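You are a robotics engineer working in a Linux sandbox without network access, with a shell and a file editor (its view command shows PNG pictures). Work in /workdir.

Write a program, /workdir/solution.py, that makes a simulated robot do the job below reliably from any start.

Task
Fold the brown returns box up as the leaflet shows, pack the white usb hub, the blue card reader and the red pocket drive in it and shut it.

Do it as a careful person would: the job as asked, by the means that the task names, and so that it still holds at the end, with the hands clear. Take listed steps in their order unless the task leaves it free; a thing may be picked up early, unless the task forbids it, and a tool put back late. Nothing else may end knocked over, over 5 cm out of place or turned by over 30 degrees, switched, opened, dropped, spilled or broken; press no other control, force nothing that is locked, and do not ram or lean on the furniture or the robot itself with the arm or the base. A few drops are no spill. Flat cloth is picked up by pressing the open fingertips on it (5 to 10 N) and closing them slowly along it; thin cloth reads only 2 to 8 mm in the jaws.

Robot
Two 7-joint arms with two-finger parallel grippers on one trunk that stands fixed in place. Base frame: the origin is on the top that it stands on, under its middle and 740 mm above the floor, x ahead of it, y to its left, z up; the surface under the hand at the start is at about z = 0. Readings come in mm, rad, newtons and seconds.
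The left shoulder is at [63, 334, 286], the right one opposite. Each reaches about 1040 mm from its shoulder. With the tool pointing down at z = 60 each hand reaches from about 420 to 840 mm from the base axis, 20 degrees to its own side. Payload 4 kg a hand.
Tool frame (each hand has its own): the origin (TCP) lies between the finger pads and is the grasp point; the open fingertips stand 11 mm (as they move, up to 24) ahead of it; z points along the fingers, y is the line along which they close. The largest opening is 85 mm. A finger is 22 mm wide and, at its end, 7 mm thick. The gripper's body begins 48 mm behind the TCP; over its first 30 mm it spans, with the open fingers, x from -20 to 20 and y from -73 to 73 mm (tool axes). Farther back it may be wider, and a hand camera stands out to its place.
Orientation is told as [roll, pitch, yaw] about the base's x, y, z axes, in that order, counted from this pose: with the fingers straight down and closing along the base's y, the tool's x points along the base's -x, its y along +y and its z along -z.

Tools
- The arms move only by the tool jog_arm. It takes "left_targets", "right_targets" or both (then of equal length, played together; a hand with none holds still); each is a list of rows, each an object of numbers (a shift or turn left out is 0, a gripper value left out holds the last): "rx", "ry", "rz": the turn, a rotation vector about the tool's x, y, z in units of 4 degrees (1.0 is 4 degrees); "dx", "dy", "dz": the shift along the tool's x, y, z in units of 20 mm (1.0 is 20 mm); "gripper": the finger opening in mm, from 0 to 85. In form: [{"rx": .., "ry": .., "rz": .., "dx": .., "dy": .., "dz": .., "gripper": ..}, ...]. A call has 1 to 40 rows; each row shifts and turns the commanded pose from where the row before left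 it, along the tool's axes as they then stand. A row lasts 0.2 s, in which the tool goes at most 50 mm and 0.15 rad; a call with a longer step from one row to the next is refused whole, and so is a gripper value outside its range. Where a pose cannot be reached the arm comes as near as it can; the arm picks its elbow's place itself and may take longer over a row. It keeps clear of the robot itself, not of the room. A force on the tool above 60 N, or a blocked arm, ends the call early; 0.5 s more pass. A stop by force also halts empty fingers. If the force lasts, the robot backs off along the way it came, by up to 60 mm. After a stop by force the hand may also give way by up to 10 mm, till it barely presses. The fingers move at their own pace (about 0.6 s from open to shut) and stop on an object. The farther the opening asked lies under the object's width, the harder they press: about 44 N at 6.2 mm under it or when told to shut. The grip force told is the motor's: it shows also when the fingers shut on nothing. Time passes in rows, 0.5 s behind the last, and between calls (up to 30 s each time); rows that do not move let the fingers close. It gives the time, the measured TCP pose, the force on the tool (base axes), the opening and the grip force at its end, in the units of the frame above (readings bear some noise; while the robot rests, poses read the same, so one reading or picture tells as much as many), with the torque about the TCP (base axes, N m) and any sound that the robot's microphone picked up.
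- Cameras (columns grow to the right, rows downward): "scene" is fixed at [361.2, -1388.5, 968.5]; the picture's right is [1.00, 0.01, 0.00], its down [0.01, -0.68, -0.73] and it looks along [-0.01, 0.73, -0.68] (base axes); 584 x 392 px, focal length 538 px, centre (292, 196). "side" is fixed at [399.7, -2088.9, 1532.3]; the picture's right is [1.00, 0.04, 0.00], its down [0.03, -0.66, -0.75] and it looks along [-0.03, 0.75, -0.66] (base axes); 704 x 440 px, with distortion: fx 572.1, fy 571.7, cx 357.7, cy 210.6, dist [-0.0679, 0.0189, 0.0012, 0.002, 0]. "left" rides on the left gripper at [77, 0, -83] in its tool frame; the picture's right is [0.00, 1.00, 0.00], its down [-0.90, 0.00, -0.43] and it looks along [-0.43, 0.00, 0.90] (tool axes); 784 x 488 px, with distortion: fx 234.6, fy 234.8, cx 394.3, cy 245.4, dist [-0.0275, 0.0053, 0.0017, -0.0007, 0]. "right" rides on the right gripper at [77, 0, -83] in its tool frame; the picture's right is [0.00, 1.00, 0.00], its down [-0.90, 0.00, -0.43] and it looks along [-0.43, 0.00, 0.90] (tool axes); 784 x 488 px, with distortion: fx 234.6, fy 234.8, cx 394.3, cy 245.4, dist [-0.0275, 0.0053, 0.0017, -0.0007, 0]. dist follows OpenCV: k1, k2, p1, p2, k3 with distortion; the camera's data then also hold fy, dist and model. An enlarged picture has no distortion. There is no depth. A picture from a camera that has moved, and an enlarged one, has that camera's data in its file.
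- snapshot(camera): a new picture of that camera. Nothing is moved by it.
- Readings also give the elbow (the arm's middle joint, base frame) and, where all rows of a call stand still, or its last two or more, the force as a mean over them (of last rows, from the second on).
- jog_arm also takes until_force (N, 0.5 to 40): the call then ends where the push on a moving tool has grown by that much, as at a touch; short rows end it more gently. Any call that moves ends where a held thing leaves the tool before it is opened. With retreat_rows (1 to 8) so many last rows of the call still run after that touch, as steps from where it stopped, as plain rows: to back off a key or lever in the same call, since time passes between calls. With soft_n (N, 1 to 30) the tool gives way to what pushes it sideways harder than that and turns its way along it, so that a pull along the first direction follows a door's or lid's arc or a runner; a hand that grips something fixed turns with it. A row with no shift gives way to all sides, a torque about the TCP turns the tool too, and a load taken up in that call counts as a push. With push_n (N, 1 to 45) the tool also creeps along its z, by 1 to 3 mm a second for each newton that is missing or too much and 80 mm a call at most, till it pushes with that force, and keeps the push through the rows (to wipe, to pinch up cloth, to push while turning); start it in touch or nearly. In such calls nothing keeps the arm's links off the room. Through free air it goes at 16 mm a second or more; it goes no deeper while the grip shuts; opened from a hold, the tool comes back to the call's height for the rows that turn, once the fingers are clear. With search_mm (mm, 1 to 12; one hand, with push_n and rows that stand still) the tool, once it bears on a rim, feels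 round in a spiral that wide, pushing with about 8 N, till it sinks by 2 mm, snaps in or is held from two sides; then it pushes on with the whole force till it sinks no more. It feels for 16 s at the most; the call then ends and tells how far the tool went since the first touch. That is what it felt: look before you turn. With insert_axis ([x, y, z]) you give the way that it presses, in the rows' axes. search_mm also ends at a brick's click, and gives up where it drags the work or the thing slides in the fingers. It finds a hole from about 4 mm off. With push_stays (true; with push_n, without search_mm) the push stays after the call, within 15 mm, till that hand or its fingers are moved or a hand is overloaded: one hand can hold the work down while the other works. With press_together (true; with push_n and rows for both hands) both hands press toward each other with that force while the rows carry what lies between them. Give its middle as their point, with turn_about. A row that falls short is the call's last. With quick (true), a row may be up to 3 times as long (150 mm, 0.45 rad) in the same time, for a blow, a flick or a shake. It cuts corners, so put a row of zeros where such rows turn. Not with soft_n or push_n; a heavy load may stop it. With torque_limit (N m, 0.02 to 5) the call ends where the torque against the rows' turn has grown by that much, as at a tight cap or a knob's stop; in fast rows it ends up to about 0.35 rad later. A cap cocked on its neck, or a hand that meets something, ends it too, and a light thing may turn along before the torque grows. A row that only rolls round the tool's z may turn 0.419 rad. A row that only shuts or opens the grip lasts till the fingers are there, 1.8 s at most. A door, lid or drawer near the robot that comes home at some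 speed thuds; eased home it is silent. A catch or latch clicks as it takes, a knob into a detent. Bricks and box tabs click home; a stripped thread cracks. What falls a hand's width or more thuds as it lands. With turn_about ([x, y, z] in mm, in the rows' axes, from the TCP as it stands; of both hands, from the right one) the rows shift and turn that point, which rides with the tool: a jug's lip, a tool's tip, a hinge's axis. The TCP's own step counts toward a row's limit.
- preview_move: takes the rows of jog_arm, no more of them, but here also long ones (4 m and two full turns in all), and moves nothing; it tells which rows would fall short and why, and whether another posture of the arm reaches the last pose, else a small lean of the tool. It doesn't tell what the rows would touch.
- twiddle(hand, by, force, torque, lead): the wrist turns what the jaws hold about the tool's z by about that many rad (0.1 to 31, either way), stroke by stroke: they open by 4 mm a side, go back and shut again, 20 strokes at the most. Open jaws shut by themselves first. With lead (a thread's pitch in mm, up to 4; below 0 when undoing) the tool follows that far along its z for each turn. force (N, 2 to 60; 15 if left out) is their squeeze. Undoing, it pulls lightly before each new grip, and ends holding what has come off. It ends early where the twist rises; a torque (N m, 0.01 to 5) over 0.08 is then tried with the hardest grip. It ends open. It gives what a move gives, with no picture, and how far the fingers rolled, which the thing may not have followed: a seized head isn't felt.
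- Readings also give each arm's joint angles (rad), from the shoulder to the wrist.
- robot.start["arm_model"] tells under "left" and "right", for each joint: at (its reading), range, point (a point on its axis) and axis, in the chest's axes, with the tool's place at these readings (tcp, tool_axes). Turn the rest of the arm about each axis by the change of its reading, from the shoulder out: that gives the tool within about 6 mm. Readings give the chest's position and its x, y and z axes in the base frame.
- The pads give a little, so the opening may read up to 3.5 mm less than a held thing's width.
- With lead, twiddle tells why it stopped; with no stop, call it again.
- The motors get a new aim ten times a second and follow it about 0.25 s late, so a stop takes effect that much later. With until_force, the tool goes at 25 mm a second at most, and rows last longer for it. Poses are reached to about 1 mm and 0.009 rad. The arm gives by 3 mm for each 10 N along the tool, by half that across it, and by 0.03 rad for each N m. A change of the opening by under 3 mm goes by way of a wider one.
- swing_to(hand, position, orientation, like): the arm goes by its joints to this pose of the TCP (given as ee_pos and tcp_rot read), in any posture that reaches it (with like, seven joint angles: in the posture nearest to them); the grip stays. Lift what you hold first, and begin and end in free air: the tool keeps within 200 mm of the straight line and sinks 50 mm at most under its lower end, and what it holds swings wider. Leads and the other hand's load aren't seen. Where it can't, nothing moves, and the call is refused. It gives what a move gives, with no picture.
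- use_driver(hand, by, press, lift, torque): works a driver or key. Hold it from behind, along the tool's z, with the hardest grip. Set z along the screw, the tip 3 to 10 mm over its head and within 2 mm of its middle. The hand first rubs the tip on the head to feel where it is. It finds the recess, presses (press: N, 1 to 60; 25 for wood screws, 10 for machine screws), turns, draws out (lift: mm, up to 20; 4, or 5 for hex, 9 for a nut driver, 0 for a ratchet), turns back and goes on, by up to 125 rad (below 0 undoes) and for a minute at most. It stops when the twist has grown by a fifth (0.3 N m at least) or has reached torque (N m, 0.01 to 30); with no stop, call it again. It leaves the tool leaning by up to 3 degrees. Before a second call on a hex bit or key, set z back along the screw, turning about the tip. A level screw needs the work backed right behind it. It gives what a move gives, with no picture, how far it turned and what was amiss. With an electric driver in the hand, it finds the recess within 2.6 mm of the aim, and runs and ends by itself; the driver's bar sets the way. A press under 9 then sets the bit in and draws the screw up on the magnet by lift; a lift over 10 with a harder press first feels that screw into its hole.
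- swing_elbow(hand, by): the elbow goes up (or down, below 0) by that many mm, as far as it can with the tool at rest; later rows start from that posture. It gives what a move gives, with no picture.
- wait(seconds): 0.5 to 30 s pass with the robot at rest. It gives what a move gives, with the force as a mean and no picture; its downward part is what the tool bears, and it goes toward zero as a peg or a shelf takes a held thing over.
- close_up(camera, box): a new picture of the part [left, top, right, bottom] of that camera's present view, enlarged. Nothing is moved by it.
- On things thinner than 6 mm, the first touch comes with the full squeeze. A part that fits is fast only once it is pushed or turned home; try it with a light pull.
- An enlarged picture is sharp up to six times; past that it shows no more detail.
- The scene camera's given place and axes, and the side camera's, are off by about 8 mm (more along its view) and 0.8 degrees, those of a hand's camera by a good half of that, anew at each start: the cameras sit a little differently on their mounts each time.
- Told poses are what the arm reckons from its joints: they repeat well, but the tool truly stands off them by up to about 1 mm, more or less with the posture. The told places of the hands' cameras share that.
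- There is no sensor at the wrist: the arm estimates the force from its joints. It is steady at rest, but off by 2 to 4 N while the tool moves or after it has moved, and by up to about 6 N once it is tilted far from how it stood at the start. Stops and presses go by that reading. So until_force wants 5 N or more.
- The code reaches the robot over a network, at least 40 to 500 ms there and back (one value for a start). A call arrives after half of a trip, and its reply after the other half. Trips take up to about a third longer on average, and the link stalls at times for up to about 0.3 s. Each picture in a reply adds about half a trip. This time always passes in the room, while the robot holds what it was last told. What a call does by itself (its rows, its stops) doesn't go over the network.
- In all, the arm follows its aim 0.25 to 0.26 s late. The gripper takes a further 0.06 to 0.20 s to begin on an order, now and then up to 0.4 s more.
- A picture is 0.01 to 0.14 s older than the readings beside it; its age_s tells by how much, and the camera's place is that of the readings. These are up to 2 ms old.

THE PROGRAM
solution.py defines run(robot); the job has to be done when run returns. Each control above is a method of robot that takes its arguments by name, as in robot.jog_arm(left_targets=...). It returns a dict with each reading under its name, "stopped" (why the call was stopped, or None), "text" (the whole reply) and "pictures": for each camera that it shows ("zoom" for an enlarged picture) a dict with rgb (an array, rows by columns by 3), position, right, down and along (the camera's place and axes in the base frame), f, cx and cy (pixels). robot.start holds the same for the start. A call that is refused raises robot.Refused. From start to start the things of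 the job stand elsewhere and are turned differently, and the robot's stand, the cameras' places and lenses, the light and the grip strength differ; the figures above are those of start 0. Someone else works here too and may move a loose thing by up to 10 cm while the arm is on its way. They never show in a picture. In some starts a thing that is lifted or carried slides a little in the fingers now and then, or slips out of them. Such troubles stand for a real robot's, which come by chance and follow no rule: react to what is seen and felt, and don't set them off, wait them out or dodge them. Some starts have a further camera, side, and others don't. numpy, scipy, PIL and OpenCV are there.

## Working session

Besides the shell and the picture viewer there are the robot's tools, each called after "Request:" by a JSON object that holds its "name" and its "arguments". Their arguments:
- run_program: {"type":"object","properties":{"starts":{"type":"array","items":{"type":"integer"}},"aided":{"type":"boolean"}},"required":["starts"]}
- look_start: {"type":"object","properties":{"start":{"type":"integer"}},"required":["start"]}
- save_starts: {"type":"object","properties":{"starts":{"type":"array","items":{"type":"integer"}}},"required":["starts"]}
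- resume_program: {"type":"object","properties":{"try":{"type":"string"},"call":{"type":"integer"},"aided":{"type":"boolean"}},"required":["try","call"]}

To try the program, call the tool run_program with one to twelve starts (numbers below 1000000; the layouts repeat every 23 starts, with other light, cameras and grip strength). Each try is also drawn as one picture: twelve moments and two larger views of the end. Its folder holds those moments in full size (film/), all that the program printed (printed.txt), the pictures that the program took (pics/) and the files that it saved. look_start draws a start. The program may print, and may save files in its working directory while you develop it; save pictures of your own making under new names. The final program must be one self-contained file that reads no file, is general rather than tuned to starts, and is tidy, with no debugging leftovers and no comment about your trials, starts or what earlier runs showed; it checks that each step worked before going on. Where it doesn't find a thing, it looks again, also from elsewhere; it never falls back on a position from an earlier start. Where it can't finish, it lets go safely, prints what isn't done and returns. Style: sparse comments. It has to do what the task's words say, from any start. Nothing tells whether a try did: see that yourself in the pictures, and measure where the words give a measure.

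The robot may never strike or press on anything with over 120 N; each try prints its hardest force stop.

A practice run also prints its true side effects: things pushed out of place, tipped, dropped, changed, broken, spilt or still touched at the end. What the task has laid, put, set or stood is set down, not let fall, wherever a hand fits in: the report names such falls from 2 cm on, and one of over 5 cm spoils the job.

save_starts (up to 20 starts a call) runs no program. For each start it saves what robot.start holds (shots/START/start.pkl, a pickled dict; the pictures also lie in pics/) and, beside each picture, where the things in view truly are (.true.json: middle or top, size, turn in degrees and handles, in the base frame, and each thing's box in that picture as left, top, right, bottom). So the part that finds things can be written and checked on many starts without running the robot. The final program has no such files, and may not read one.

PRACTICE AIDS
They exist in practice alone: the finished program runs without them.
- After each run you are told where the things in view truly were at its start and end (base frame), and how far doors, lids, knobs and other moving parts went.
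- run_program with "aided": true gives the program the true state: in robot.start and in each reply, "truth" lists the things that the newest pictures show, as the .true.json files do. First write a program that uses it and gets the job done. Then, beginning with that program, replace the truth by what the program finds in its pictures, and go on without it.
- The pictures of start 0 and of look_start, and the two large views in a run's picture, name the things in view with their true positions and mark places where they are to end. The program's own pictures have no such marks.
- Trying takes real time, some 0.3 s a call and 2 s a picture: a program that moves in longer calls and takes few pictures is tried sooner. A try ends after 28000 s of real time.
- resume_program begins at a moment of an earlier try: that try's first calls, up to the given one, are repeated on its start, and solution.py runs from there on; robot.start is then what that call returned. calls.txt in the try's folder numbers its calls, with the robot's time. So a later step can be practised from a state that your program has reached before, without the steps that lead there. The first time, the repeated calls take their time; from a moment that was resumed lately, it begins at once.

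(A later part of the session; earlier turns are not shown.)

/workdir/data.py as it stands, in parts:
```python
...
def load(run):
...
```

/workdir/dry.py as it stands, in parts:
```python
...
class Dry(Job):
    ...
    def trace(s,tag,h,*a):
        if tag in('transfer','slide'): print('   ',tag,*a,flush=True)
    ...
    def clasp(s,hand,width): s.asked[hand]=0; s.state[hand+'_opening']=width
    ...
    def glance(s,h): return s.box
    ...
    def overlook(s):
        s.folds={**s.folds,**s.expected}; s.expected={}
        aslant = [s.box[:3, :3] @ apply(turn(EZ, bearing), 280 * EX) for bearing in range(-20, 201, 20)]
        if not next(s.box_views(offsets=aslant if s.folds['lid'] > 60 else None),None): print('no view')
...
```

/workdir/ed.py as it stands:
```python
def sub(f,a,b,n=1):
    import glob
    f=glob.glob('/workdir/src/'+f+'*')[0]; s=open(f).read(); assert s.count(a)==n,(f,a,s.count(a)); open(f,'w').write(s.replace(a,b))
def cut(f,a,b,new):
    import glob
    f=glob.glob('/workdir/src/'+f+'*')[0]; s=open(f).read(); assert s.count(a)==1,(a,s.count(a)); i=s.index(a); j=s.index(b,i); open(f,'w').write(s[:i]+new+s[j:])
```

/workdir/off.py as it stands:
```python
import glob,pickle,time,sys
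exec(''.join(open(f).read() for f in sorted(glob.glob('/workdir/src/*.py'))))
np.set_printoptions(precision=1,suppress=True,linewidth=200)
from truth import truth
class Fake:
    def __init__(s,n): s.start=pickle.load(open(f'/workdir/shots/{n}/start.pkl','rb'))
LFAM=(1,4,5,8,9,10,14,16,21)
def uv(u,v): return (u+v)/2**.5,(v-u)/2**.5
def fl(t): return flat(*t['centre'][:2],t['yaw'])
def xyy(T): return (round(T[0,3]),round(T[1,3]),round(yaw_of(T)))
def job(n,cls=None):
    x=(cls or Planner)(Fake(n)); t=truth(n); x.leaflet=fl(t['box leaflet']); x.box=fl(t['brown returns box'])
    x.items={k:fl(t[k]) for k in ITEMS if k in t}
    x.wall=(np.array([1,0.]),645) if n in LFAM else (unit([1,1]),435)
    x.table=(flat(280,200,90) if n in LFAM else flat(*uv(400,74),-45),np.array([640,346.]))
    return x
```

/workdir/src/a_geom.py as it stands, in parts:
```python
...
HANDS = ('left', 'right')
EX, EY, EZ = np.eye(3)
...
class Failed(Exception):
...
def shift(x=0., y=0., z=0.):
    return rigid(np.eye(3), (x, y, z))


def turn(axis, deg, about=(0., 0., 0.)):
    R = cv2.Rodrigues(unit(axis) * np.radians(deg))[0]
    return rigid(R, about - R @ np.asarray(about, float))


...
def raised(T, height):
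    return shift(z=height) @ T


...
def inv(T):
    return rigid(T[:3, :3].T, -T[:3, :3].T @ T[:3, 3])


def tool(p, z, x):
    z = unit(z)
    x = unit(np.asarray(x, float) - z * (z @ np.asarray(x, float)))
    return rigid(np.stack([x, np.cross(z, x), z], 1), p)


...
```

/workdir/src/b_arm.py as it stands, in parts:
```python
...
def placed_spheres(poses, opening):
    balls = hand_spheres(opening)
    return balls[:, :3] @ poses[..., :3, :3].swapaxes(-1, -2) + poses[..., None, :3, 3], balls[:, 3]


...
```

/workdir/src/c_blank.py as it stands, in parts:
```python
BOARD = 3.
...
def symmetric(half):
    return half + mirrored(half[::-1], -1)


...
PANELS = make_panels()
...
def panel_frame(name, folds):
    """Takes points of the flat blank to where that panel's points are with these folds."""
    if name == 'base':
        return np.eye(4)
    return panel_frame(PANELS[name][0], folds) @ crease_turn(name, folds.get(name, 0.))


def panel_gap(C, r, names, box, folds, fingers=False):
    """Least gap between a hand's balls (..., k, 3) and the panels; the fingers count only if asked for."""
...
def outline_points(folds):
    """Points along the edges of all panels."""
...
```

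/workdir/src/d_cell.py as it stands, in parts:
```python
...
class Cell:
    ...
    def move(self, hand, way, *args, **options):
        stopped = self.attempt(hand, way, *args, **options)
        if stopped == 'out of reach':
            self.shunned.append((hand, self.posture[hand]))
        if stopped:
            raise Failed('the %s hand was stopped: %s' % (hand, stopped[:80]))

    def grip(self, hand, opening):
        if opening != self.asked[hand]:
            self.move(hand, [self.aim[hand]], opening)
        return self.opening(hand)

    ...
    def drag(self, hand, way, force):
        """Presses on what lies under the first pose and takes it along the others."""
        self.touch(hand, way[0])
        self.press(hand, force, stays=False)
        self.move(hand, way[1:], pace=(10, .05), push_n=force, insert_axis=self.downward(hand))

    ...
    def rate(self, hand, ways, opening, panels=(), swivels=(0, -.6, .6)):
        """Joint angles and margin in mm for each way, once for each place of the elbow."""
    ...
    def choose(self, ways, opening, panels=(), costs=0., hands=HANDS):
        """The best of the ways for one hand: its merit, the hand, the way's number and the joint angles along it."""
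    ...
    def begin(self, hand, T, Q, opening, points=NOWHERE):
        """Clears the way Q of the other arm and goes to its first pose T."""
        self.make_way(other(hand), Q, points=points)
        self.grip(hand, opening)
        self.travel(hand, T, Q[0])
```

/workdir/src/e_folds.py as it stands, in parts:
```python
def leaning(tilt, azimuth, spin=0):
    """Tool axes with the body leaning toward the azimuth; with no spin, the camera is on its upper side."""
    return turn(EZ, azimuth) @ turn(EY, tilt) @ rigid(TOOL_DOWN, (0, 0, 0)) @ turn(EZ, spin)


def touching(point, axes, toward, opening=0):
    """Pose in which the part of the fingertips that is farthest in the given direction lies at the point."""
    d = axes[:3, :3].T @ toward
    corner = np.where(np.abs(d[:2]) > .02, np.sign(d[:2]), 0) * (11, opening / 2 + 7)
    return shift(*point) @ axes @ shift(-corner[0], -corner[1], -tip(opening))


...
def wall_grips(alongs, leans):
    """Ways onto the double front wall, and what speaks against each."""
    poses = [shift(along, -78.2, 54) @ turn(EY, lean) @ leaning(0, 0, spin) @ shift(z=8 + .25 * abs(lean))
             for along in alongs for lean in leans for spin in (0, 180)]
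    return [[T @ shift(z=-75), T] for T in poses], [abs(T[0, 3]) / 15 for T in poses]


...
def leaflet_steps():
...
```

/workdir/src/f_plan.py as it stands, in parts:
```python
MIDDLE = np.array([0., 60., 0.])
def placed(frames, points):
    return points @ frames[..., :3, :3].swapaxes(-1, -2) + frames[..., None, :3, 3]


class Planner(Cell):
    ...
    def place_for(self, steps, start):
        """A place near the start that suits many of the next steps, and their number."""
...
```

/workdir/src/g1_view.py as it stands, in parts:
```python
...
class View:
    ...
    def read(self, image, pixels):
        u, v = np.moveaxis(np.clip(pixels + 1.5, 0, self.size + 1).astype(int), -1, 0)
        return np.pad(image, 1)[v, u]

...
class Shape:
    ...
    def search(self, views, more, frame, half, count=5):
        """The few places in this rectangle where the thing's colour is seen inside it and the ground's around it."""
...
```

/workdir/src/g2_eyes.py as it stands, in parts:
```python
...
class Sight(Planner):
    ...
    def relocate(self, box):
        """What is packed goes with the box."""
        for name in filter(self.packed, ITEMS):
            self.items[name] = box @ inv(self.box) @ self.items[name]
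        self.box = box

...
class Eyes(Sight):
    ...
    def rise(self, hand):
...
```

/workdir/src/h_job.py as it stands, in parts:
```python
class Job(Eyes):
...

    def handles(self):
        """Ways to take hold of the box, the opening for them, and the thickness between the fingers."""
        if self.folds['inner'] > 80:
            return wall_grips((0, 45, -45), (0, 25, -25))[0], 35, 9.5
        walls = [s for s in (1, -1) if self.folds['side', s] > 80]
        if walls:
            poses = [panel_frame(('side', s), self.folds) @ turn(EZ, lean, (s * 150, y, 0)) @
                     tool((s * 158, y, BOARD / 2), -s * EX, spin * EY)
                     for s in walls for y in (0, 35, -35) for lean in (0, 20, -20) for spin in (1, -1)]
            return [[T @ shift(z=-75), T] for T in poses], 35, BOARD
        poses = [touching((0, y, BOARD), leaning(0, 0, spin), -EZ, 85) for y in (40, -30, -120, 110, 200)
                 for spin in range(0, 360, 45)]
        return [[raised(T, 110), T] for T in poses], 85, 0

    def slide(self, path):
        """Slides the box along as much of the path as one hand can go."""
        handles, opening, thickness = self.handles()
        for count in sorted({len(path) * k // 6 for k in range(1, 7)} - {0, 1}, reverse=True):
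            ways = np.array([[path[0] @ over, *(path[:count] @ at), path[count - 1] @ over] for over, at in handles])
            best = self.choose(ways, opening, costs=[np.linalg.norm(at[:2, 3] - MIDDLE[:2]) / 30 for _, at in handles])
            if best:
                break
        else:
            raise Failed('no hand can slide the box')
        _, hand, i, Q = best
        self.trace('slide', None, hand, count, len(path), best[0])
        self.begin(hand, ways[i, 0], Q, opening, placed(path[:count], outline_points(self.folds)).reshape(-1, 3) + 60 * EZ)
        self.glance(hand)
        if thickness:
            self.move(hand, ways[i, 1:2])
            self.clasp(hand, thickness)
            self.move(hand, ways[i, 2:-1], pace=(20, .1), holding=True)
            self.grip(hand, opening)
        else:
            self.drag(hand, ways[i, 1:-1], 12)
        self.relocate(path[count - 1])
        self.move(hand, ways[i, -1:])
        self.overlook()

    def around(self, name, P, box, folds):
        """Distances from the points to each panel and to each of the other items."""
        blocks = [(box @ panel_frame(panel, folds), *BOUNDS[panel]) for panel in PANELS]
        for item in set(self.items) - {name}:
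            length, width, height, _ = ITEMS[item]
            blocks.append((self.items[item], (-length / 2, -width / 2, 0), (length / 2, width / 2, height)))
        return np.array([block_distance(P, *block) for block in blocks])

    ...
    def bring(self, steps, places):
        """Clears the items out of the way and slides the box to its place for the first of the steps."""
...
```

```bash
cd /workdir && cat /tmp/o1; sed -n 1,95p src/g2_eyes.py
```

```text
(378, 592, 135) 9 31.303515434265137
[(178, 421, 34), (172, 439, 32), (166, 458, 30), (179, 470, 34), (193, 482, 38), (206, 495, 41), (218, 508, 45), (224, 523, 52), (228, 540, 60), (244, 551, 65), (259, 563, 70), (274, 574, 75), (290, 580, 81), (306, 586, 86), (321, 592, 92), (335, 598, 98), (349, 604, 103), (363, 609, 109), (376, 615, 114), (388, 620, 120), (385, 611, 125), (382, 602, 130), (378, 592, 135)]
2 [('left', array([-1350., -1350., -1350., -1350., -1350.])), ('right', array([-1350., -1350.,    35., -1350., -1350.]))]
3 [('left', array([-1350., -1350., -1350., -1350., -1350.])), ('right', array([-1350. , -1350. ,    21.1, -1350. , -1350. ]))]
4 [('left', array([-1350., -1350., -1350., -1350., -1350.])), ('right', array([-1350., -1350., -1350., -1350., -1350.]))]
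5 [('left', array([-1350., -1350., -1350., -1350., -1350.])), ('right', array([-1350., -1350., -1350., -1350., -1350.]))]
6 [('left', array([-1350., -1350., -1350., -1350., -1350.])), ('right', array([-1350., -1350., -1350., -1350., -1350.]))]
7 [('left', array([-1350., -1350., -1350., -1350., -1350.])), ('right', array([-1350., -1350., -1350., -1350., -1350.]))]
8 [('left', array([-1350., -1350., -1350., -1350., -1350.])), ('right', array([-1350., -1350., -1350., -1350., -1350.]))]
9 [('left', array([-1350., -1350., -1350., -1350., -1350.])), ('right', array([-1350., -1350., -1350., -1350., -1350.]))]
10 [('left', array([-1350., -1350., -1350., -1350., -1350.])), ('right', array([-1350., -1350., -1350., -1350., -1350.]))]
11 [('left', array([-1350., -1350., -1350., -1350., -1350.])), ('right', array([-1350., -1350., -1350., -1350., -1350.]))]
12 [('left', array([-1350., -1350., -1350., -1350., -1350.])), ('right', array([-1350., -1350., -1350., -1350., -1350.]))]
13 [('left', array([-1350., -1350., -1350., -1350., -1350.])), ('right', array([-1350., -1350., -1350., -1350., -1350.]))]
14 [('left', array([-1350., -1350., -1350., -1350., -1350.])), ('right', array([-1350., -1350., -1350., -1350., -1350.]))]
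15 [('left', array([-1350., -1350., -1350., -1350., -1350.])), ('right', array([-1350., -1350., -1350., -1350., -1350.]))]
16 [('left', array([-1350., -1350., -1350., -1350., -1350.])), ('right', array([-1350., -1350., -1350., -1350., -1350.]))]
17 [('left', array([-1350., -1350., -1350., -1350., -1350.])), ('right', array([-1350., -1350., -1350., -1350., -1350.]))]
18 [('left', array([-1350., -1350., -1350., -1350., -1350.])), ('right', array([-1350., -1350., -1350., -1350., -1350.]))]
19 [('left', array([-1350., -1350., -1350., -1350., -1350.])), ('right', array([-1350., -1350., -1350., -1350., -1350.]))]
20 [('left', array([-1350., -1350., -1350., -1350., -1350.])), ('right', array([-1350., -1350., -1350., -1350., -1350.]))]
21 [('left', array([-1350., -1350., -1350., -1350., -1350.])), ('right', array([-1350., -1350., -1350., -1350., -1350.]))]
22 [('left', array([-1350., -1350., -1350., -1350., -1350.])), ('right', array([-1350., -1350., -1350., -1350., -1350.]))]
23 [('left', array([-1350., -1350., -1350., -1350., -1350.])), ('right', array([-1350., -1350., -1350., -1350., -1350.]))]


CAMERA = np.array([77., 0., -83.])


class Sight(Planner):
    """Makes out the things in the pictures."""

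    def __init__(self, robot):
        super().__init__(robot)
        self.tints = {camera: [] for camera in robot.start['pictures']}
        self.mounts = {camera: np.zeros(6) for camera in robot.start['pictures']}
        self.earlier, self.expected, self.former, self.leeway = dict(FLAT), {}, {}, 10

    def body(self):
        parts = [self.balls(hand) for hand in HANDS]
        parts += [(np.linspace(a, b, 16), np.full(16, size)) for a, b, size in MAST]
        return tuple(map(np.concatenate, zip(*parts)))

    def shoot(self, camera):
        picture = self.note(self.robot.snapshot(camera=camera))['pictures'][camera]
        view = View(picture, self.tints[camera], self.mounts[camera], self.body())
        if self.table:
            view.over_table = view.covered(TABLE.slabs(numbers(self.table[0], *self.table[1] - 15)))
        return view

    def find_table(self, views, slack):
        P = spots(np.eye(4), (1500, 1500), 10)
        votes = sum(view.at(view.colours['table'] * 2 - view.colours['off'], P) for view in views)
        mask = cv2.morphologyEx((votes > 0).reshape(300, 300).astype('u1'), cv2.MORPH_OPEN, np.ones((4, 4), 'u1'))
        count, labels = cv2.connectedComponents(cv2.dilate(mask, np.ones((35, 35), 'u1')))
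        if count < 2:
            return False
        top = (labels * mask).ravel() == 1 + np.argmax(np.bincount(labels[mask > 0])[1:])
        centre, size, yaw = cv2.minAreaRect(P[top, :2].astype('f4'))
        x = TABLE.fit(views, np.array([*centre, yaw, *np.divide(size, 2)]), np.array([20, 20, 3, 20, 20]),
                      np.maximum(slack, (50, 30, 16, 8)))
        self.table = flat(*x[:3]), x[3:]
        return True

    def find_leaflet(self, views, slack):
        """The wall runs along the table's edge behind it."""
        x = LEAFLET.best(views, LEAFLET.search(views, (), *self.table), np.array([30, 30, 10]), slack)
        if x is not None:
            self.leaflet, (frame, half) = flat(*x), self.table
            sides = [(s * frame[:2, k], s * frame[:2, k] @ frame[:2, 3] + half[k] + 10) for k in (0, 1) for s in (1, -1)]
            self.wall = max(sides, key=lambda side: side[0] @ self.leaflet[:2, 1])
        return x is not None

    def box_numbers(self):
        return numbers(self.box, *(self.folds[name] for name in CREASES))

    def find_box(self, views, before=None, slack=2):
        """Each crease lies somewhere between its angle before the present step and its expected one."""
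        was, last, now = (np.array([folds[name] for name in CREASES])
                          for folds in (self.earlier, before or self.folds, self.folds))
        moving = np.abs(now - was) > 6
        angles = [now] + [now + t * (was - now) * moving for t in (.5, 1, .25, .75, -.15) if moving.any()]
        angles += [last] if min(np.abs(last - a).max() for a in angles) > 6 else []
        spread = np.concatenate([(20, 20, 8), np.where(moving, 8, np.where(np.abs(now) > 3, 2, .3))])
        x = None
        if self.box is not None:
            x = BOX.best(views, [numbers(self.box, *a) for a in angles], spread, slack)
        if x is None:
            places = BOX.search(views, now, *self.table, count=4)
            x = BOX.best(views, [np.append(p[:3], a) for p in places for a in angles[:3]], spread, slack)
        if x is not None:
            self.relocate(flat(*x[:3]))
            self.folds = {'base': 0, **dict(zip(CREASES, x[3:]))}
        return x is not None

    def relocate(self, box):
        """What is packed goes with the box."""
        for name in filter(self.packed, ITEMS):
            self.items[name] = box @ inv(self.box) @ self.items[name]
        self.box = box

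    def find_item(self, name, views):
        """An item that is seen not to be in its place, and nowhere else, is forgotten."""
        shape, x = SHAPES[name], None
        standing = [part for part in BOX.slabs(self.box_numbers()) if part[..., 2].max() > 10]
        for view in views:
            leaflet = view.covered([apply(self.leaflet, part * (1.05, 1.1, 1.05)) for part in STAND])
            view.colours['white'] = view.colours['paper'] & ~leaflet
            view.colours['ground'] = (view.colours['table'] | view.colours['card']) & ~view.covered(standing) & ~leaflet
        for shade, spread in SHADES if name in self.items else ():
            self.former[name], guess = self.items[name], numbers(self.items[name], shade)
            x = shape.best(views, [guess], spread)
            if x is not None:
                break
            if not shape.contradicted(views, guess):
                return
        if x is None:
            self.items.pop(name, None)
            places = shape.search(views, (0,), *self.table)
```

```bash
cd /workdir && ls runs/075_start322; sed -n 335,422p runs/075_start322/calls.txt | awk '{printf "%s %s %s; ", $1,$2,substr($4,1,2)}'; echo; cat > /tmp/q3.py <<'EOF'
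import json,glob,re,sys,numpy as np
np.set_printoptions(precision=2,suppress=True)
fs=sorted(glob.glob('/workdir/runs/%s/pics/*.json'%sys.argv[1]),key=lambda f:int(re.search(r'(\d+)_\w+\.json',f).group(1)))
for f in fs:
    n=int(re.search(r'(\d+)_\w+\.json',f).group(1))
    if int(sys.argv[2])<=n<=int(sys.argv[3]):
        d=json.load(open(f)); print(f.split('/')[-1],np.round(d['position']),np.array(d['along']),{k:v for k,v in d.items() if k in('time','t')})
EOF
python3 /tmp/q3.py 075_start322 370 480; ls runs/075_start322/film
```

```text
calls.txt
film
film.png
pics
printed.txt
solution.py
335 988.8 sw; 336 990.4 jo; 337 990.8 sn; 338 996.0 sw; 339 1000.7 sw; 340 1002.2 jo; 341 1003.6 jo; 342 1004.0 sn; 343 1004.8 sn; 344 1007.0 jo; 345 1008.5 jo; 346 1008.8 sn; 347 1010.8 jo; 348 1012.8 jo; 349 1014.6 jo; 350 1016.1 jo; 351 1017.3 jo; 352 1020.9 jo; 353 1025.8 jo; 354 1034.6 jo; 355 1041.9 jo; 356 1052.7 wa; 357 1058.7 jo; 358 1060.2 jo; 359 1061.7 jo; 360 1066.5 sw; 361 1068.1 jo; 362 1068.5 sn; 363 1077.6 sw; 364 1079.0 jo; 365 1081.8 sw; 366 1082.0 sn; 367 1083.9 jo; 368 1085.3 jo; 369 1089.9 jo; 370 1091.3 jo; 371 1092.7 jo; 372 1098.5 sw; 373 1100.5 jo; 374 1100.9 sn; 375 1107.8 sw; 376 1109.0 jo; 377 1117.6 sw; 378 1119.8 sw; 379 1123.7 sw; 380 1124.1 sn; 381 1125.9 jo; 382 1127.3 jo; 383 1131.4 jo; 384 1132.8 jo; 385 1134.1 jo; 386 1138.3 jo; 387 1142.2 sw; 388 1145.9 sw; 389 1146.2 sn; 390 1153.1 sw; 391 1159.5 sw; 392 1164.6 jo; 393 1164.9 sn; 394 1166.8 jo; 395 1168.2 jo; 396 1171.0 jo; 397 1172.4 jo; 398 1173.5 jo; 399 1174.4 jo; 400 1177.3 sw; 401 1179.6 sw; 402 1179.9 sn; 403 1188.2 sw; 404 1189.5 jo; 405 1192.5 sw; 406 1192.8 sn; 407 1194.7 jo; 408 1196.2 jo; 409 1202.0 jo; 410 1203.4 jo; 411 1205.7 jo; 412 1210.2 sw; 413 1213.4 sw; 414 1213.7 sn; 415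 1218.0 sw; 416 1224.5 sw; 417 1227.2 sw; 418 1231.2 sw; 419 1234.2 sw; 420 1235.6 jo; 421 1235.8 sn; 422 1269.4 sw; 
371_right.json [ 346. -444.  362.] [ 0.26  0.15 -0.95] {}
374_right.json [ 407. -645.  202.] [ 0.34  0.26 -0.9 ] {}
383_right.json [ 323. -413.  361.] [ 0.26  0.15 -0.95] {}
388_right.json [ 340. -647.  150.] [ 0.61  0.47 -0.63] {}
389_left.json [ 265. -258.  214.] [-0.3   0.32 -0.9 ] {}
392_left.json [ 265. -258.  214.] [-0.3   0.32 -0.9 ] {}
409_right.json [ 344. -448.  414.] [ 0.26  0.15 -0.95] {}
413_right.json [ 435. -571.  216.] [ 0.01  0.   -1.  ] {}
422_right.json [ 332. -296.  414.] [-0.26  0.15 -0.95] {}
428_left.json [ 298. -448.  216.] [-0.01  0.   -1.  ] {}
437_right.json [ 337. -344.  414.] [ 0.    0.3  -0.95] {}
443_left.json [ 187. -419.  206.] [ 0.    0.43 -0.9 ] {}
452_right.json [ 340. -343.  413.] [ 0.15  0.26 -0.95] {}
456_left.json [ 171. -244.  216.] [ 0.01  0.01 -1.  ] {}
464_right.json [ 194. -160.  413.] [ 0.01  0.3  -0.95] {}
472_left.json [ 198. -157.  413.] [ 0.    0.3  -0.95] {}
476_left.json [ 39. -83. 204.] [ 0.01 -0.43 -0.9 ] {}
00_0s.png
01_40s.png
02_112s.png
03_164s.png
04_233s.png
05_341s.png
06_484s.png
07_679s.png
08_932s.png
09_1090s.png
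10_1283s.png
11_1486s.png
```

```bash
cd /workdir && cat > /tmp/e.py <<'EOF'
from ed import *
cut('h','''    def handles(self):''','''    def around(self, name''','''    def handles(self):
        """Poses in which a hand holds the box, each with what speaks against it and the thickness between the fingers;
        the plain ones first, then all."""
        walls, tray = [s for s in (1, -1) if self.folds['side', s] > 80], self.folds['inner'] > 80
        if not walls:
            points = [(0, y) for y in (40, -30, -120, 110, 200)] + symmetric([(85, -40), (85, 40), (55, 235)])
            found = [(touching((x, y, BOARD), turn(EZ, spin) @ leaning(lean, 0), -EZ, 85), abs(x) / 20 + abs(lean) / 5, 0)
                     for x, y in points for spin in range(0, 360, 45) for lean in (0, 22, -22)]
        else:
            found = [(panel_frame(('side', s), self.folds) @ turn(EZ, lean, (s * 150, y, 0)) @
                      tool((s * 158, y, BOARD / 2), -s * EX, spin * EY), 4 * tray + 5 * (abs(lean) > 25), BOARD)
                     for s in walls for y in (0, 35, -35) for lean in (0, 20, -20, 40, -40) for spin in (1, -1)]
        if tray:
            found += [(T, 5 * (abs(T[0, 2]) > .5), 9.5) for _, T in wall_grips((0, 45, -45), (0, 25, -25, 45, -45))[0]]
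        found = [handle for handle in found if not handle[1] or not walls or
                 panel_gap(*placed_spheres(handle[0], 35), PANELS, np.eye(4), self.folds) > 20]
        return [handle for handle in found if not handle[1]], found

    def sliding(self, path):
        """The best way for one hand to slide the box along the path, or along a first part of it."""
        counts, options = {len(path) * k // 6 for k in range(1, 7)}, []
        for handles, more in zip(self.handles(), ((), (2, 3, 5))):
            poses, costs, thickness = map(np.array, zip(*handles))
            opening, costs = 35 if thickness[0] else 85, costs + np.linalg.norm(poses[:, :2, 3] - MIDDLE[:2], axis=1) / 30
            overs = poses @ shift(z=-75) if thickness[0] else raised(poses, 110)
            for count in sorted((n for n in counts.union(more) if 1 < n <= len(path)), reverse=True):
                ways = np.array([[path[0] @ over, *(path[:count] @ at), path[count - 1] @ over] for over, at in zip(overs, poses)])
                best = self.choose(ways, opening, costs=costs)
                if best:
                    merit, hand, i, Q = best
                    options.append((min(merit, 8) + count / 2, hand, ways[i], Q, opening, thickness[i]))
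                    if merit > 8:
                        return max(options, key=lambda option: option[0])[1:] if more else options[-1][1:]
        if not options:
            raise Failed('no hand can slide the box')
        return max(options, key=lambda option: option[0])[1:]

    def slide(self, path):
        hand, way, Q, opening, thickness = self.sliding(path)
        self.trace('slide', None, hand, len(way) - 2, len(path), thickness, (inv(path[0]) @ way[1])[:3, 3], way[1][:3, 2] * 10, self.rate(hand, way[None], opening)[1].max())
        path = path[:len(way) - 2]
        self.begin(hand, way[0], Q, opening, placed(path, outline_points(self.folds)).reshape(-1, 3) + 60 * EZ)
        self.glance(hand)
        if thickness:
            self.move(hand, way[1:2])
            self.clasp(hand, thickness)
            self.move(hand, way[2:-1], pace=(20, .1), holding=True)
            self.grip(hand, opening)
        else:
            self.drag(hand, way[1:-1], 12)
        self.relocate(path[-1])
        self.move(hand, way[-1:])
        self.overlook()

''')
EOF
python3 /tmp/e.py
cat > /tmp/dr.py <<'EOF'
import sys
args=sys.argv[1:]; sys.argv=sys.argv[:1]
exec(open('/workdir/dry.py').read())
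def case(n,box,k,goal=None):
    S=leaflet_steps(); x=job(n,Dry); x.swings=0; x.box=box; x.folds=dict(S[k].folds); x.items={}; globals()['n']=n
    for h in HANDS: x.rise(h)
    t=time.time()
    P=goal if goal is not None else x.place_for(S[k:],x.box)[0]
    print('goal',xyy(P)); 
    try: x.bring(S[k:k+1],[P]); print('OK',xyy(x.box),time.time()-t)
    except Failed as e: print('FAILED',e,xyy(x.box))
for a in args: eval(a)
EOF
(python3 /tmp/dr.py "case(1,flat(178,421,34),0,flat(378,592,135))" "case(1,flat(147,180,6),0,flat(378,592,135))" > /tmp/o1 2>&1 &); python3 /tmp/dr.py "case(0,flat(138,-151,-58),11,flat(609,-533,60))" "case(0,flat(450,-450,45),10,flat(150,-165,-60))"; sleep 5; cat /tmp/o1
```

```text
goal (609, -533, 60)
    slide right 31 31 3.0 [ 98.6 -29.9  61.1] [-5.6 -3.2 -7.7] 33.2
OK (609, -533, 60) 5.022064447402954
goal (150, -165, -60)
    slide right 16 24 9.5 [ 39.  -78.2  41.1] [-3.  -3.  -9.1] 31.317171139695414
    slide right 9 9 3.0 [98.6 37.7 62.5] [-2.7 -2.2 -9.4] 28.414436993051375
OK (150, -165, -60) 9.376349925994873
goal (378, 592, 135)
    slide left 23 23 0 [ 80.7 -44.3  17.2] [-0.7 -3.7 -9.3] 35.0
OK (378, 592, 135) 5.002152442932129
goal (378, 592, 135)
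    slide right 11 33 0 [   0.  -120.    13.9] [  0.   0. -10.] 19.871251349249732
    slide right 3 23 0 [   0.  -120.    13.9] [  0.   0. -10.] 20.946695009151355
```

```bash
cd /workdir && cat > /tmp/e.py <<'EOF'
from ed import *
cut('h','''                if best:
                    merit, hand, i, Q = best
''','''    def slide(self, path):''','''                if best:
                    merit, hand, i, Q = best
                    if merit > 8:
                        return hand, ways[i], Q, opening, thickness[i]
                    options.append((merit, hand, ways[i], Q, opening, thickness[i]))
        if not options:
            raise Failed('no hand can slide the box')
        return max(options, key=lambda option: option[0])[1:]

''')
EOF
python3 /tmp/e.py; cat /tmp/o1 | tail -3; rm -f /tmp/dplan*.pkl; ./m eyes peek stop=1; (timeout 560 python3 dry.py 18 0 > /tmp/o2 2>&1 &)
```

```text
    slide left 11 22 0 [  0.  200.   13.9] [  0.   0. -10.] 23.17890094235382
    slide left 12 12 0 [ 0.  40.  13.9] [  0.   0. -10.] 35.0
OK (378, 592, 135) 19.804909706115723
```

Request:
{"name": "run_program", "arguments": {"starts": [323], "aided": true}}

```text
start 323: the program ran to its end; ended at 466 s after 154 calls; force stops 0; side effects: none; picture: runs/076_start323/film.png
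truly, at the start (base frame, mm): brown returns box middle [147.0, 180.0, 2.0], turned 6.0 degrees; white usb hub middle [220.0, -244.0, 9.0], turned 34.0 degrees; brown returns box inside top [147.0, 181.0, 3.0], turned 6.0 degrees; blue card reader middle [8.0, -226.0, 9.0], turned 8.0 degrees; red pocket drive middle [169.0, -126.0, 8.0], turned 103.0 degrees; box leaflet middle [498.0, 158.0, 133.0], turned -84.0 degrees; brown returns box right front ear middle [280.0, 85.0, 2.0], turned to -0.0 degrees (shut 90.0, open 0.0); brown returns box right side middle [269.0, 192.0, 2.0], turned to 0.0 degrees (shut 90.0, open 0.0)
truly, at the end (base frame, mm): brown returns box middle [396.0, 572.0, 2.0], turned 112.0 degrees; white usb hub middle [220.0, -244.0, 9.0], turned 34.0 degrees; brown returns box inside top [394.0, 571.0, 3.0], turned 112.0 degrees; blue card reader middle [8.0, -226.0, 9.0], turned 8.0 degrees; red pocket drive middle [169.0, -126.0, 8.0], turned 103.0 degrees; brown returns box left back ear middle [342.0, 417.0, 2.0], turned to 0.3 degrees (shut 90.0, open 0.0); brown returns box left side middle [442.0, 458.0, 2.0], turned to 0.3 degrees (shut 90.0, open 0.0); brown returns box back wall middle [295.0, 531.0, 2.0], turned to 0.0 degrees (shut 90.0, open 0.0); brown returns box right side middle [359.0, 662.0, 28.0], turned to 87.5 degrees (shut 90.0, open 0.0); brown returns box right back ear middle [257.0, 628.0, 28.0], turned to -13.4 degrees (shut 90.0, open 0.0); brown returns box left lid wing middle [239.0, 387.0, 2.0], turned to 0.2 degrees (shut 90.0, open 0.0); brown returns box lid middle [200.0, 492.0, 2.0], turned to -0.0 degrees (shut 90.0, open 0.0); brown returns box left front ear middle [542.0, 499.0, 2.0], turned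 to -0.0 degrees (shut 90.0, open 0.0); brown returns box front wall middle [496.0, 613.0, 2.0], turned to 0.0 degrees (shut 90.0, open 0.0); brown returns box right front ear middle [455.0, 709.0, 28.0], turned to -13.5 degrees (shut 90.0, open 0.0); brown returns box wall top middle [523.0, 624.0, 2.0], turned to 0.4 degrees (shut 90.0, open 0.0)
truly, parts that move: brown returns box right front ear turns from 90 (shut) to 0 (open) degrees: -0 at the start, -27.9 to 0.3 on the way, -13.5 at the end; brown returns box right side turns from 90 (shut) to 0 (open) degrees: 0 at the start, 0 to 146.7 on the way, 87.5 at the end; brown returns box right back ear turns from 90 (shut) to 0 (open) degrees: 0 at the start, -27.9 to 0.3 on the way, -13.4 at the end; brown returns box back wall turns from 90 (shut) to 0 (open) degrees: -0 at the start, -0 to 0.1 on the way, 0 at the end; brown returns box right lid wing turns from 90 (shut) to 0 (open) degrees: 0 at the start, 0 to 0.1 on the way, 0.1 at the end; brown returns box lid turns from 90 (shut) to 0 (open) degrees: 0 at the start, -0.1 to 0 on the way, -0 at the end; brown returns box front wall turns from 90 (shut) to 0 (open) degrees: -0 at the start, -0 to 0.3 on the way, 0 at the end; brown returns box left side turns from 90 (shut) to 0 (open) degrees: 0 at the start, 0 to 0.3 on the way, 0.3 at the end
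r394 slide left 7 7 0 [-0.  40.  13.9] [  0.   0. -10.] 35.0
#77 t251 r402   glance l err[1.0 1.4 -0.7] held err[0.8 1.2 -0.6] (128, 0)
#82 t263 r415   ! stopped in row 2 (left hand): the held thing left the tool; the commanded pose is now the  
#85 t267 r422   look err[1.5 0.7 0.1] (199, 0) | true (394 565 101.0) 
#85 t267 r426 slide left 6 6 0 [ 0.  40.  13.9] [  0.   0. -10.] 35.0
#87 t276 r432   glance l err[1.5 1.4 -0.0] held err[1.5 0.7 0.1] (127, 1)
#92 t286 r444   ! stopped in row 2 (left hand): the held thing left the tool; the commanded pose is now the  
#95 t291 r451   look err[1.6 0.5 0.0] (198, 0) | true (398 571 108.0) 
#95 t291 r455 slide left 5 5 0 [-0.  40.  13.9] [  0.   0. -10.] 35.0
#97 t300 r463   glance l err[1.5 0.9 -0.1] held err[1.6 0.5 0.0] (134, 0)
#102 t310 r475   ! stopped in row 2 (left hand): the held thing left the tool; the commanded pose is now the  
#105 t314 r480   look err[1.2 0.7 0.3] (198, 0) | true (398 574 112.0) 
#105 t314 r481 calibrate: box err[1.2 0.7 0.3] wall (array([ 1., -0.]), 649.0017342067015) leaflet err[38.2 -46.8 -4.5]
#122 t383 r547 calibrated 8 err[0.7 0.0 0.5] [0. 0. 0. 0. 0. 0.] [-2.7 -4.3 -8.3 -0.5 -0.2  0.2] [ 1.4  2.1 -6.6 -0.   0.2 -0. ] [0. 0. 0. 0. 0. 0.]
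#122 t383 r547 team 35.0 left 2 [-34.6  37.9  27.7] [ 3.5 -6.1 -7.1]
#127 t400 r564   glance r err[2.2 -1.1 0.3] held err[0.7 0.0 0.5] (132, 0)
#128 t400 r566   glance l err[1.9 1.6 0.2] held err[0.7 0.0 0.5] (106, 0)
#133 t409 r582   glance l err[2.0 1.3 0.2] held err[1.7 -1.0 0.5] (105, 0)
#138 t417 r595     edge 7.5 7.3 l tip [163.   21.2   0.2] F [12.6 -2.   3.6] op 39.5 true (397 575 112.0) 
#141 t427 r617     angle 133.4 135 l tip [80.7 21.  29.4] F [ 4.8 -1.3  3. ] op 39.5 true (397 575 112.0) side+=134
#143 t429 r622     angle 141.4 149 l tip [77.  20.7 25.3] F [7.3 0.8 9.8] op 40.0 true (398 575 112.0) ear+-=-13 side+=141 ear++=-13
#145 t430 r625     angle 144.9 153.7 l tip [75.3 20.7 23.6] F [ 6.4  0.9 12.1] op 40.5 true (398 575 112.0) ear+-=-21 side+=144 ear++=-21
#147 t451 r655     waited l tip [74.5 20.5 21.9] F [ 6.4 -0.5 10.9] op 40.0 true (398 575 112.0) ear+-=-28 side+=147 ear++=-28
#150 t458 r665     drift 28.8 mm 1.4 deg over 91 mm 0 deg leave [ 1.4  1.2  0.3  0.9  0.2  0.4 -0.7]
#154 t466 r676   look err[0.1 1.5 0.3] (213, 2) side+ 89/88 ear+- -14/-14 ear++ -13/-13 | true (396 572 112.0) ear+-=-14 side+=88 ear++=-13
#154 t466 r676 == step 1 side- place (392 582 134.9)
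#154 t466 r676 STOP
#154 t466 r676 memory 263 cpu 190
```

```bash
cd /workdir; cat /tmp/o2 | cut -c1-330
```

```text
START 18
    calib views 6
  plan (0, (444, -475, 45)) (10, (130, -144, -83)) (11, (570, -456, 68)) (12, (340, -349, 158))
    transfer white usb hub right [ 525. -675.] [ 528.9 -743.9]
    transfer blue card reader right [ 513. -549.] [ 712.8 -531.7]
    transfer red pocket drive right [ 629. -379.] [ 698.6 -319.6]
    slide right 9 9 0 [   0.  -120.    13.9] [  0.   0. -10.] 35.0
    calib views 8
    slide right 18 27 9.5 [ 39.  -78.2  41.1] [-3.  -3.  -9.1] 18.74423038920481
    slide left 3 10 9.5 [ 45.  -78.2  46. ] [  0.   0. -10.] 20.284509864814098
    slide left 4 9 9.5 [-39.  -78.2  41.1] [ 2.5 -3.4 -9.1] 14.755823874567142
    slide left 6 6 9.5 [  0.  -78.2  46. ] [  0.   0. -10.] 24.578373651484068
    slide left 5 32 9.5 [  0.  -78.2  46. ] [  0.   0. -10.] 24.699041485802436
    slide left 4 28 9.5 [-45.  -78.2  46. ] [  0.   0. -10.] 19.702819260302988
    slide right 24 24 3.0 [ 98.6 -32.3  62.5] [-3.  -1.7 -9.4] 29.2738529910735
    slide right 17 17 9.5 [  0.  -78.2  46. ] [  0.   0. -10.] 35.0
    transfer red pocket drive right [ 698.6 -319.6] [ 378.1 -358.4]
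    transfer blue card reader right [ 712.8 -531.7] [ 300.5 -326.3]
    transfer white usb hub right [ 528.9 -743.9] [ 319.8 -397.1]
  made lid
  OK 18 114 109s
START 0
    calib views 6
  plan (0, (424, -523, 38)) (9, (396, -494, 38)) (10, (433, -469, 83)) (11, (492, -568, 53)) (12, (369, -374, 120)) (13, (303, -359, -180))
    transfer blue card reader right [ 529. -495.] [ 500.6 -800.4]
    transfer white usb hub right [ 523. -701.] [ 627.9 -729.7]
    slide right 11 11 0 [  -0.  -120.    13.9] [  0.   0. -10.] 28.68280801922758
    calib views 8
    slide right 3 3 9.5 [  0.  -78.2  46. ] [  0.   0. -10.] 35.0
    slide right 6 6 9.5 [ -6.  -78.2  41.1] [-3.4 -2.6 -9.1] 35.0
    slide right 7 7 9.5 [  0.  -78.2  46. ] [  0.   0. -10.] 35.0
    slide right 14 14 9.5 [  0.  -78.2  46. ] [  0.   0. -10.] 35.0
    slide right 7 7 9.5 [  6.  -78.2  41.1] [-2.1  3.7 -9.1] 33.580338739862185
    transfer red pocket drive right [ 661. -484.] [ 341.6 -352.6]
    transfer blue card reader right [ 500.6 -800.4] [ 257.6 -352.6]
    transfer white usb hub right [ 627.9 -729.7] [ 302.6 -410.6]
  made lid
  OK 0 96 89s
```

```bash
cd /workdir && ./lg 076_start323 0 105 | cut -c1-220 | head -130
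```

```text
#6 calibrate: box err[6.4 -7.7 -0.2] wall (array([1., 0.]), 611.3928836020332) leaflet err[3.1 -3.2 -0.2]
#21 calibrated 6 err[0.4 -0.8 -0.2] [0. 0. 0. 0. 0. 0.] [-3.9 -0.3 -8.7 0. -0.1 0.2] [ 0.8 1.6 -7.4 -0.2 0.2 0.1] [0. 0. 0. 0. 0. 0.]
#21 surveyed table (291 198 89.9) [648.2 348. ] wall (array([ 1., -0.]), 649.0017342067015) leaflet err[1.9 0.3 -0.2] err[0.2 0.2 0.5] err[-0.2 1.0 -1.4] err[-1.0 -0.5 0.
#21 plan (392 582 134.9) (327 505 74.9) (437 576 127.4) (321 -259 -7.6) (401 -310 59.9)
#21 == step 0 side+ place (392 582 134.9)
#21 slide right 11 33 0 [ 0. -120. 13.9] [ 0. 0. -10.] 19.4
#24 glance r err[-0.2 -1.3 -0.1] held err[0.4 -0.8 -0.2] (90, 0)
#29 drift 6.5 mm 0.5 deg over 111 mm 0 deg slide [ 1.3 1. -0.1 0.9 0.1 1.3 -0.8]
#34 look err[0.1 0.5 0.2] (174, 0) | true (181 368 27.0) 
#34 slide right 4 25 0 [ 0. -120. 13.9] [ 0. 0. -10.] 35.0
#37 glance r err[0.1 -1.3 0.4] held err[0.1 0.5 0.2] (121, 2)
#42 drift 6.8 mm 0.5 deg over 111 mm 0 deg slide [ 1.3 1.1 -0. 0.6 0. 1.4 -0.7]
#45 look err[0.5 0.9 0.1] (163, 0) | true (178 422 33.0) 
#45 slide left 23 23 0 [80.7 35.7 17.2] [-0.8 -3.7 -9.3] 35.0
#47 glance l err[0.5 1.5 -0.1] held err[0.5 0.9 0.1] (113, 1)
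#53 drift 5.8 mm 1.2 deg over 113 mm 1 deg slide [-1.1 0.4 0.1 2.2 -0.8 0.5 -1.3]
#55 look err[0.9 0.9 -0.4] (142, 0) | true (308 479 59.0) 
#55 slide left 18 18 0 [ 0. -30. 13.9] [ 0. 0. -10.] 30.7
#57 glance l err[0.6 1.2 -0.4] held err[0.9 0.9 -0.4] (106, 0)
#62 ! stopped in row 3 (left hand): the held thing left the tool; the commanded pose is now the 
#65 look err[1.2 0.5 -0.5] (174, 0) | true (382 564 87.0) 
#65 slide left 7 7 0 [ 0. 40. 13.9] [ 0. 0. -10.] 35.0
#67 glance l err[1.1 1.0 -0.6] held err[1.2 0.5 -0.5] (134, 3)
#72 ! stopped in row 2 (left hand): the held thing left the tool; the commanded pose is now the 
#75 look err[0.8 1.2 -0.6] (185, 0) | true (390 562 94.0) 
#75 slide left 7 7 0 [-0. 40. 13.9] [ 0. 0. -10.] 35.0
#77 glance l err[1.0 1.4 -0.7] held err[0.8 1.2 -0.6] (128, 0)
#82 ! stopped in row 2 (left hand): the held thing left the tool; the commanded pose is now the 
#85 look err[1.5 0.7 0.1] (199, 0) | true (394 565 101.0) 
#85 slide left 6 6 0 [ 0. 40. 13.9] [ 0. 0. -10.] 35.0
#87 glance l err[1.5 1.4 -0.0] held err[1.5 0.7 0.1] (127, 1)
#92 ! stopped in row 2 (left hand): the held thing left the tool; the commanded pose is now the 
#95 look err[1.6 0.5 0.0] (198, 0) | true (398 571 108.0) 
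#95 slide left 5 5 0 [-0. 40. 13.9] [ 0. 0. -10.] 35.0
#97 glance l err[1.5 0.9 -0.1] held err[1.6 0.5 0.0] (134, 0)
#102 ! stopped in row 2 (left hand): the held thing left the tool; the commanded pose is now the 
#105 look err[1.2 0.7 0.3] (198, 0) | true (398 574 112.0) 
#105 calibrate: box err[1.2 0.7 0.3] wall (array([ 1., -0.]), 649.0017342067015) leaflet err[38.2 -46.8 -4.5]
```

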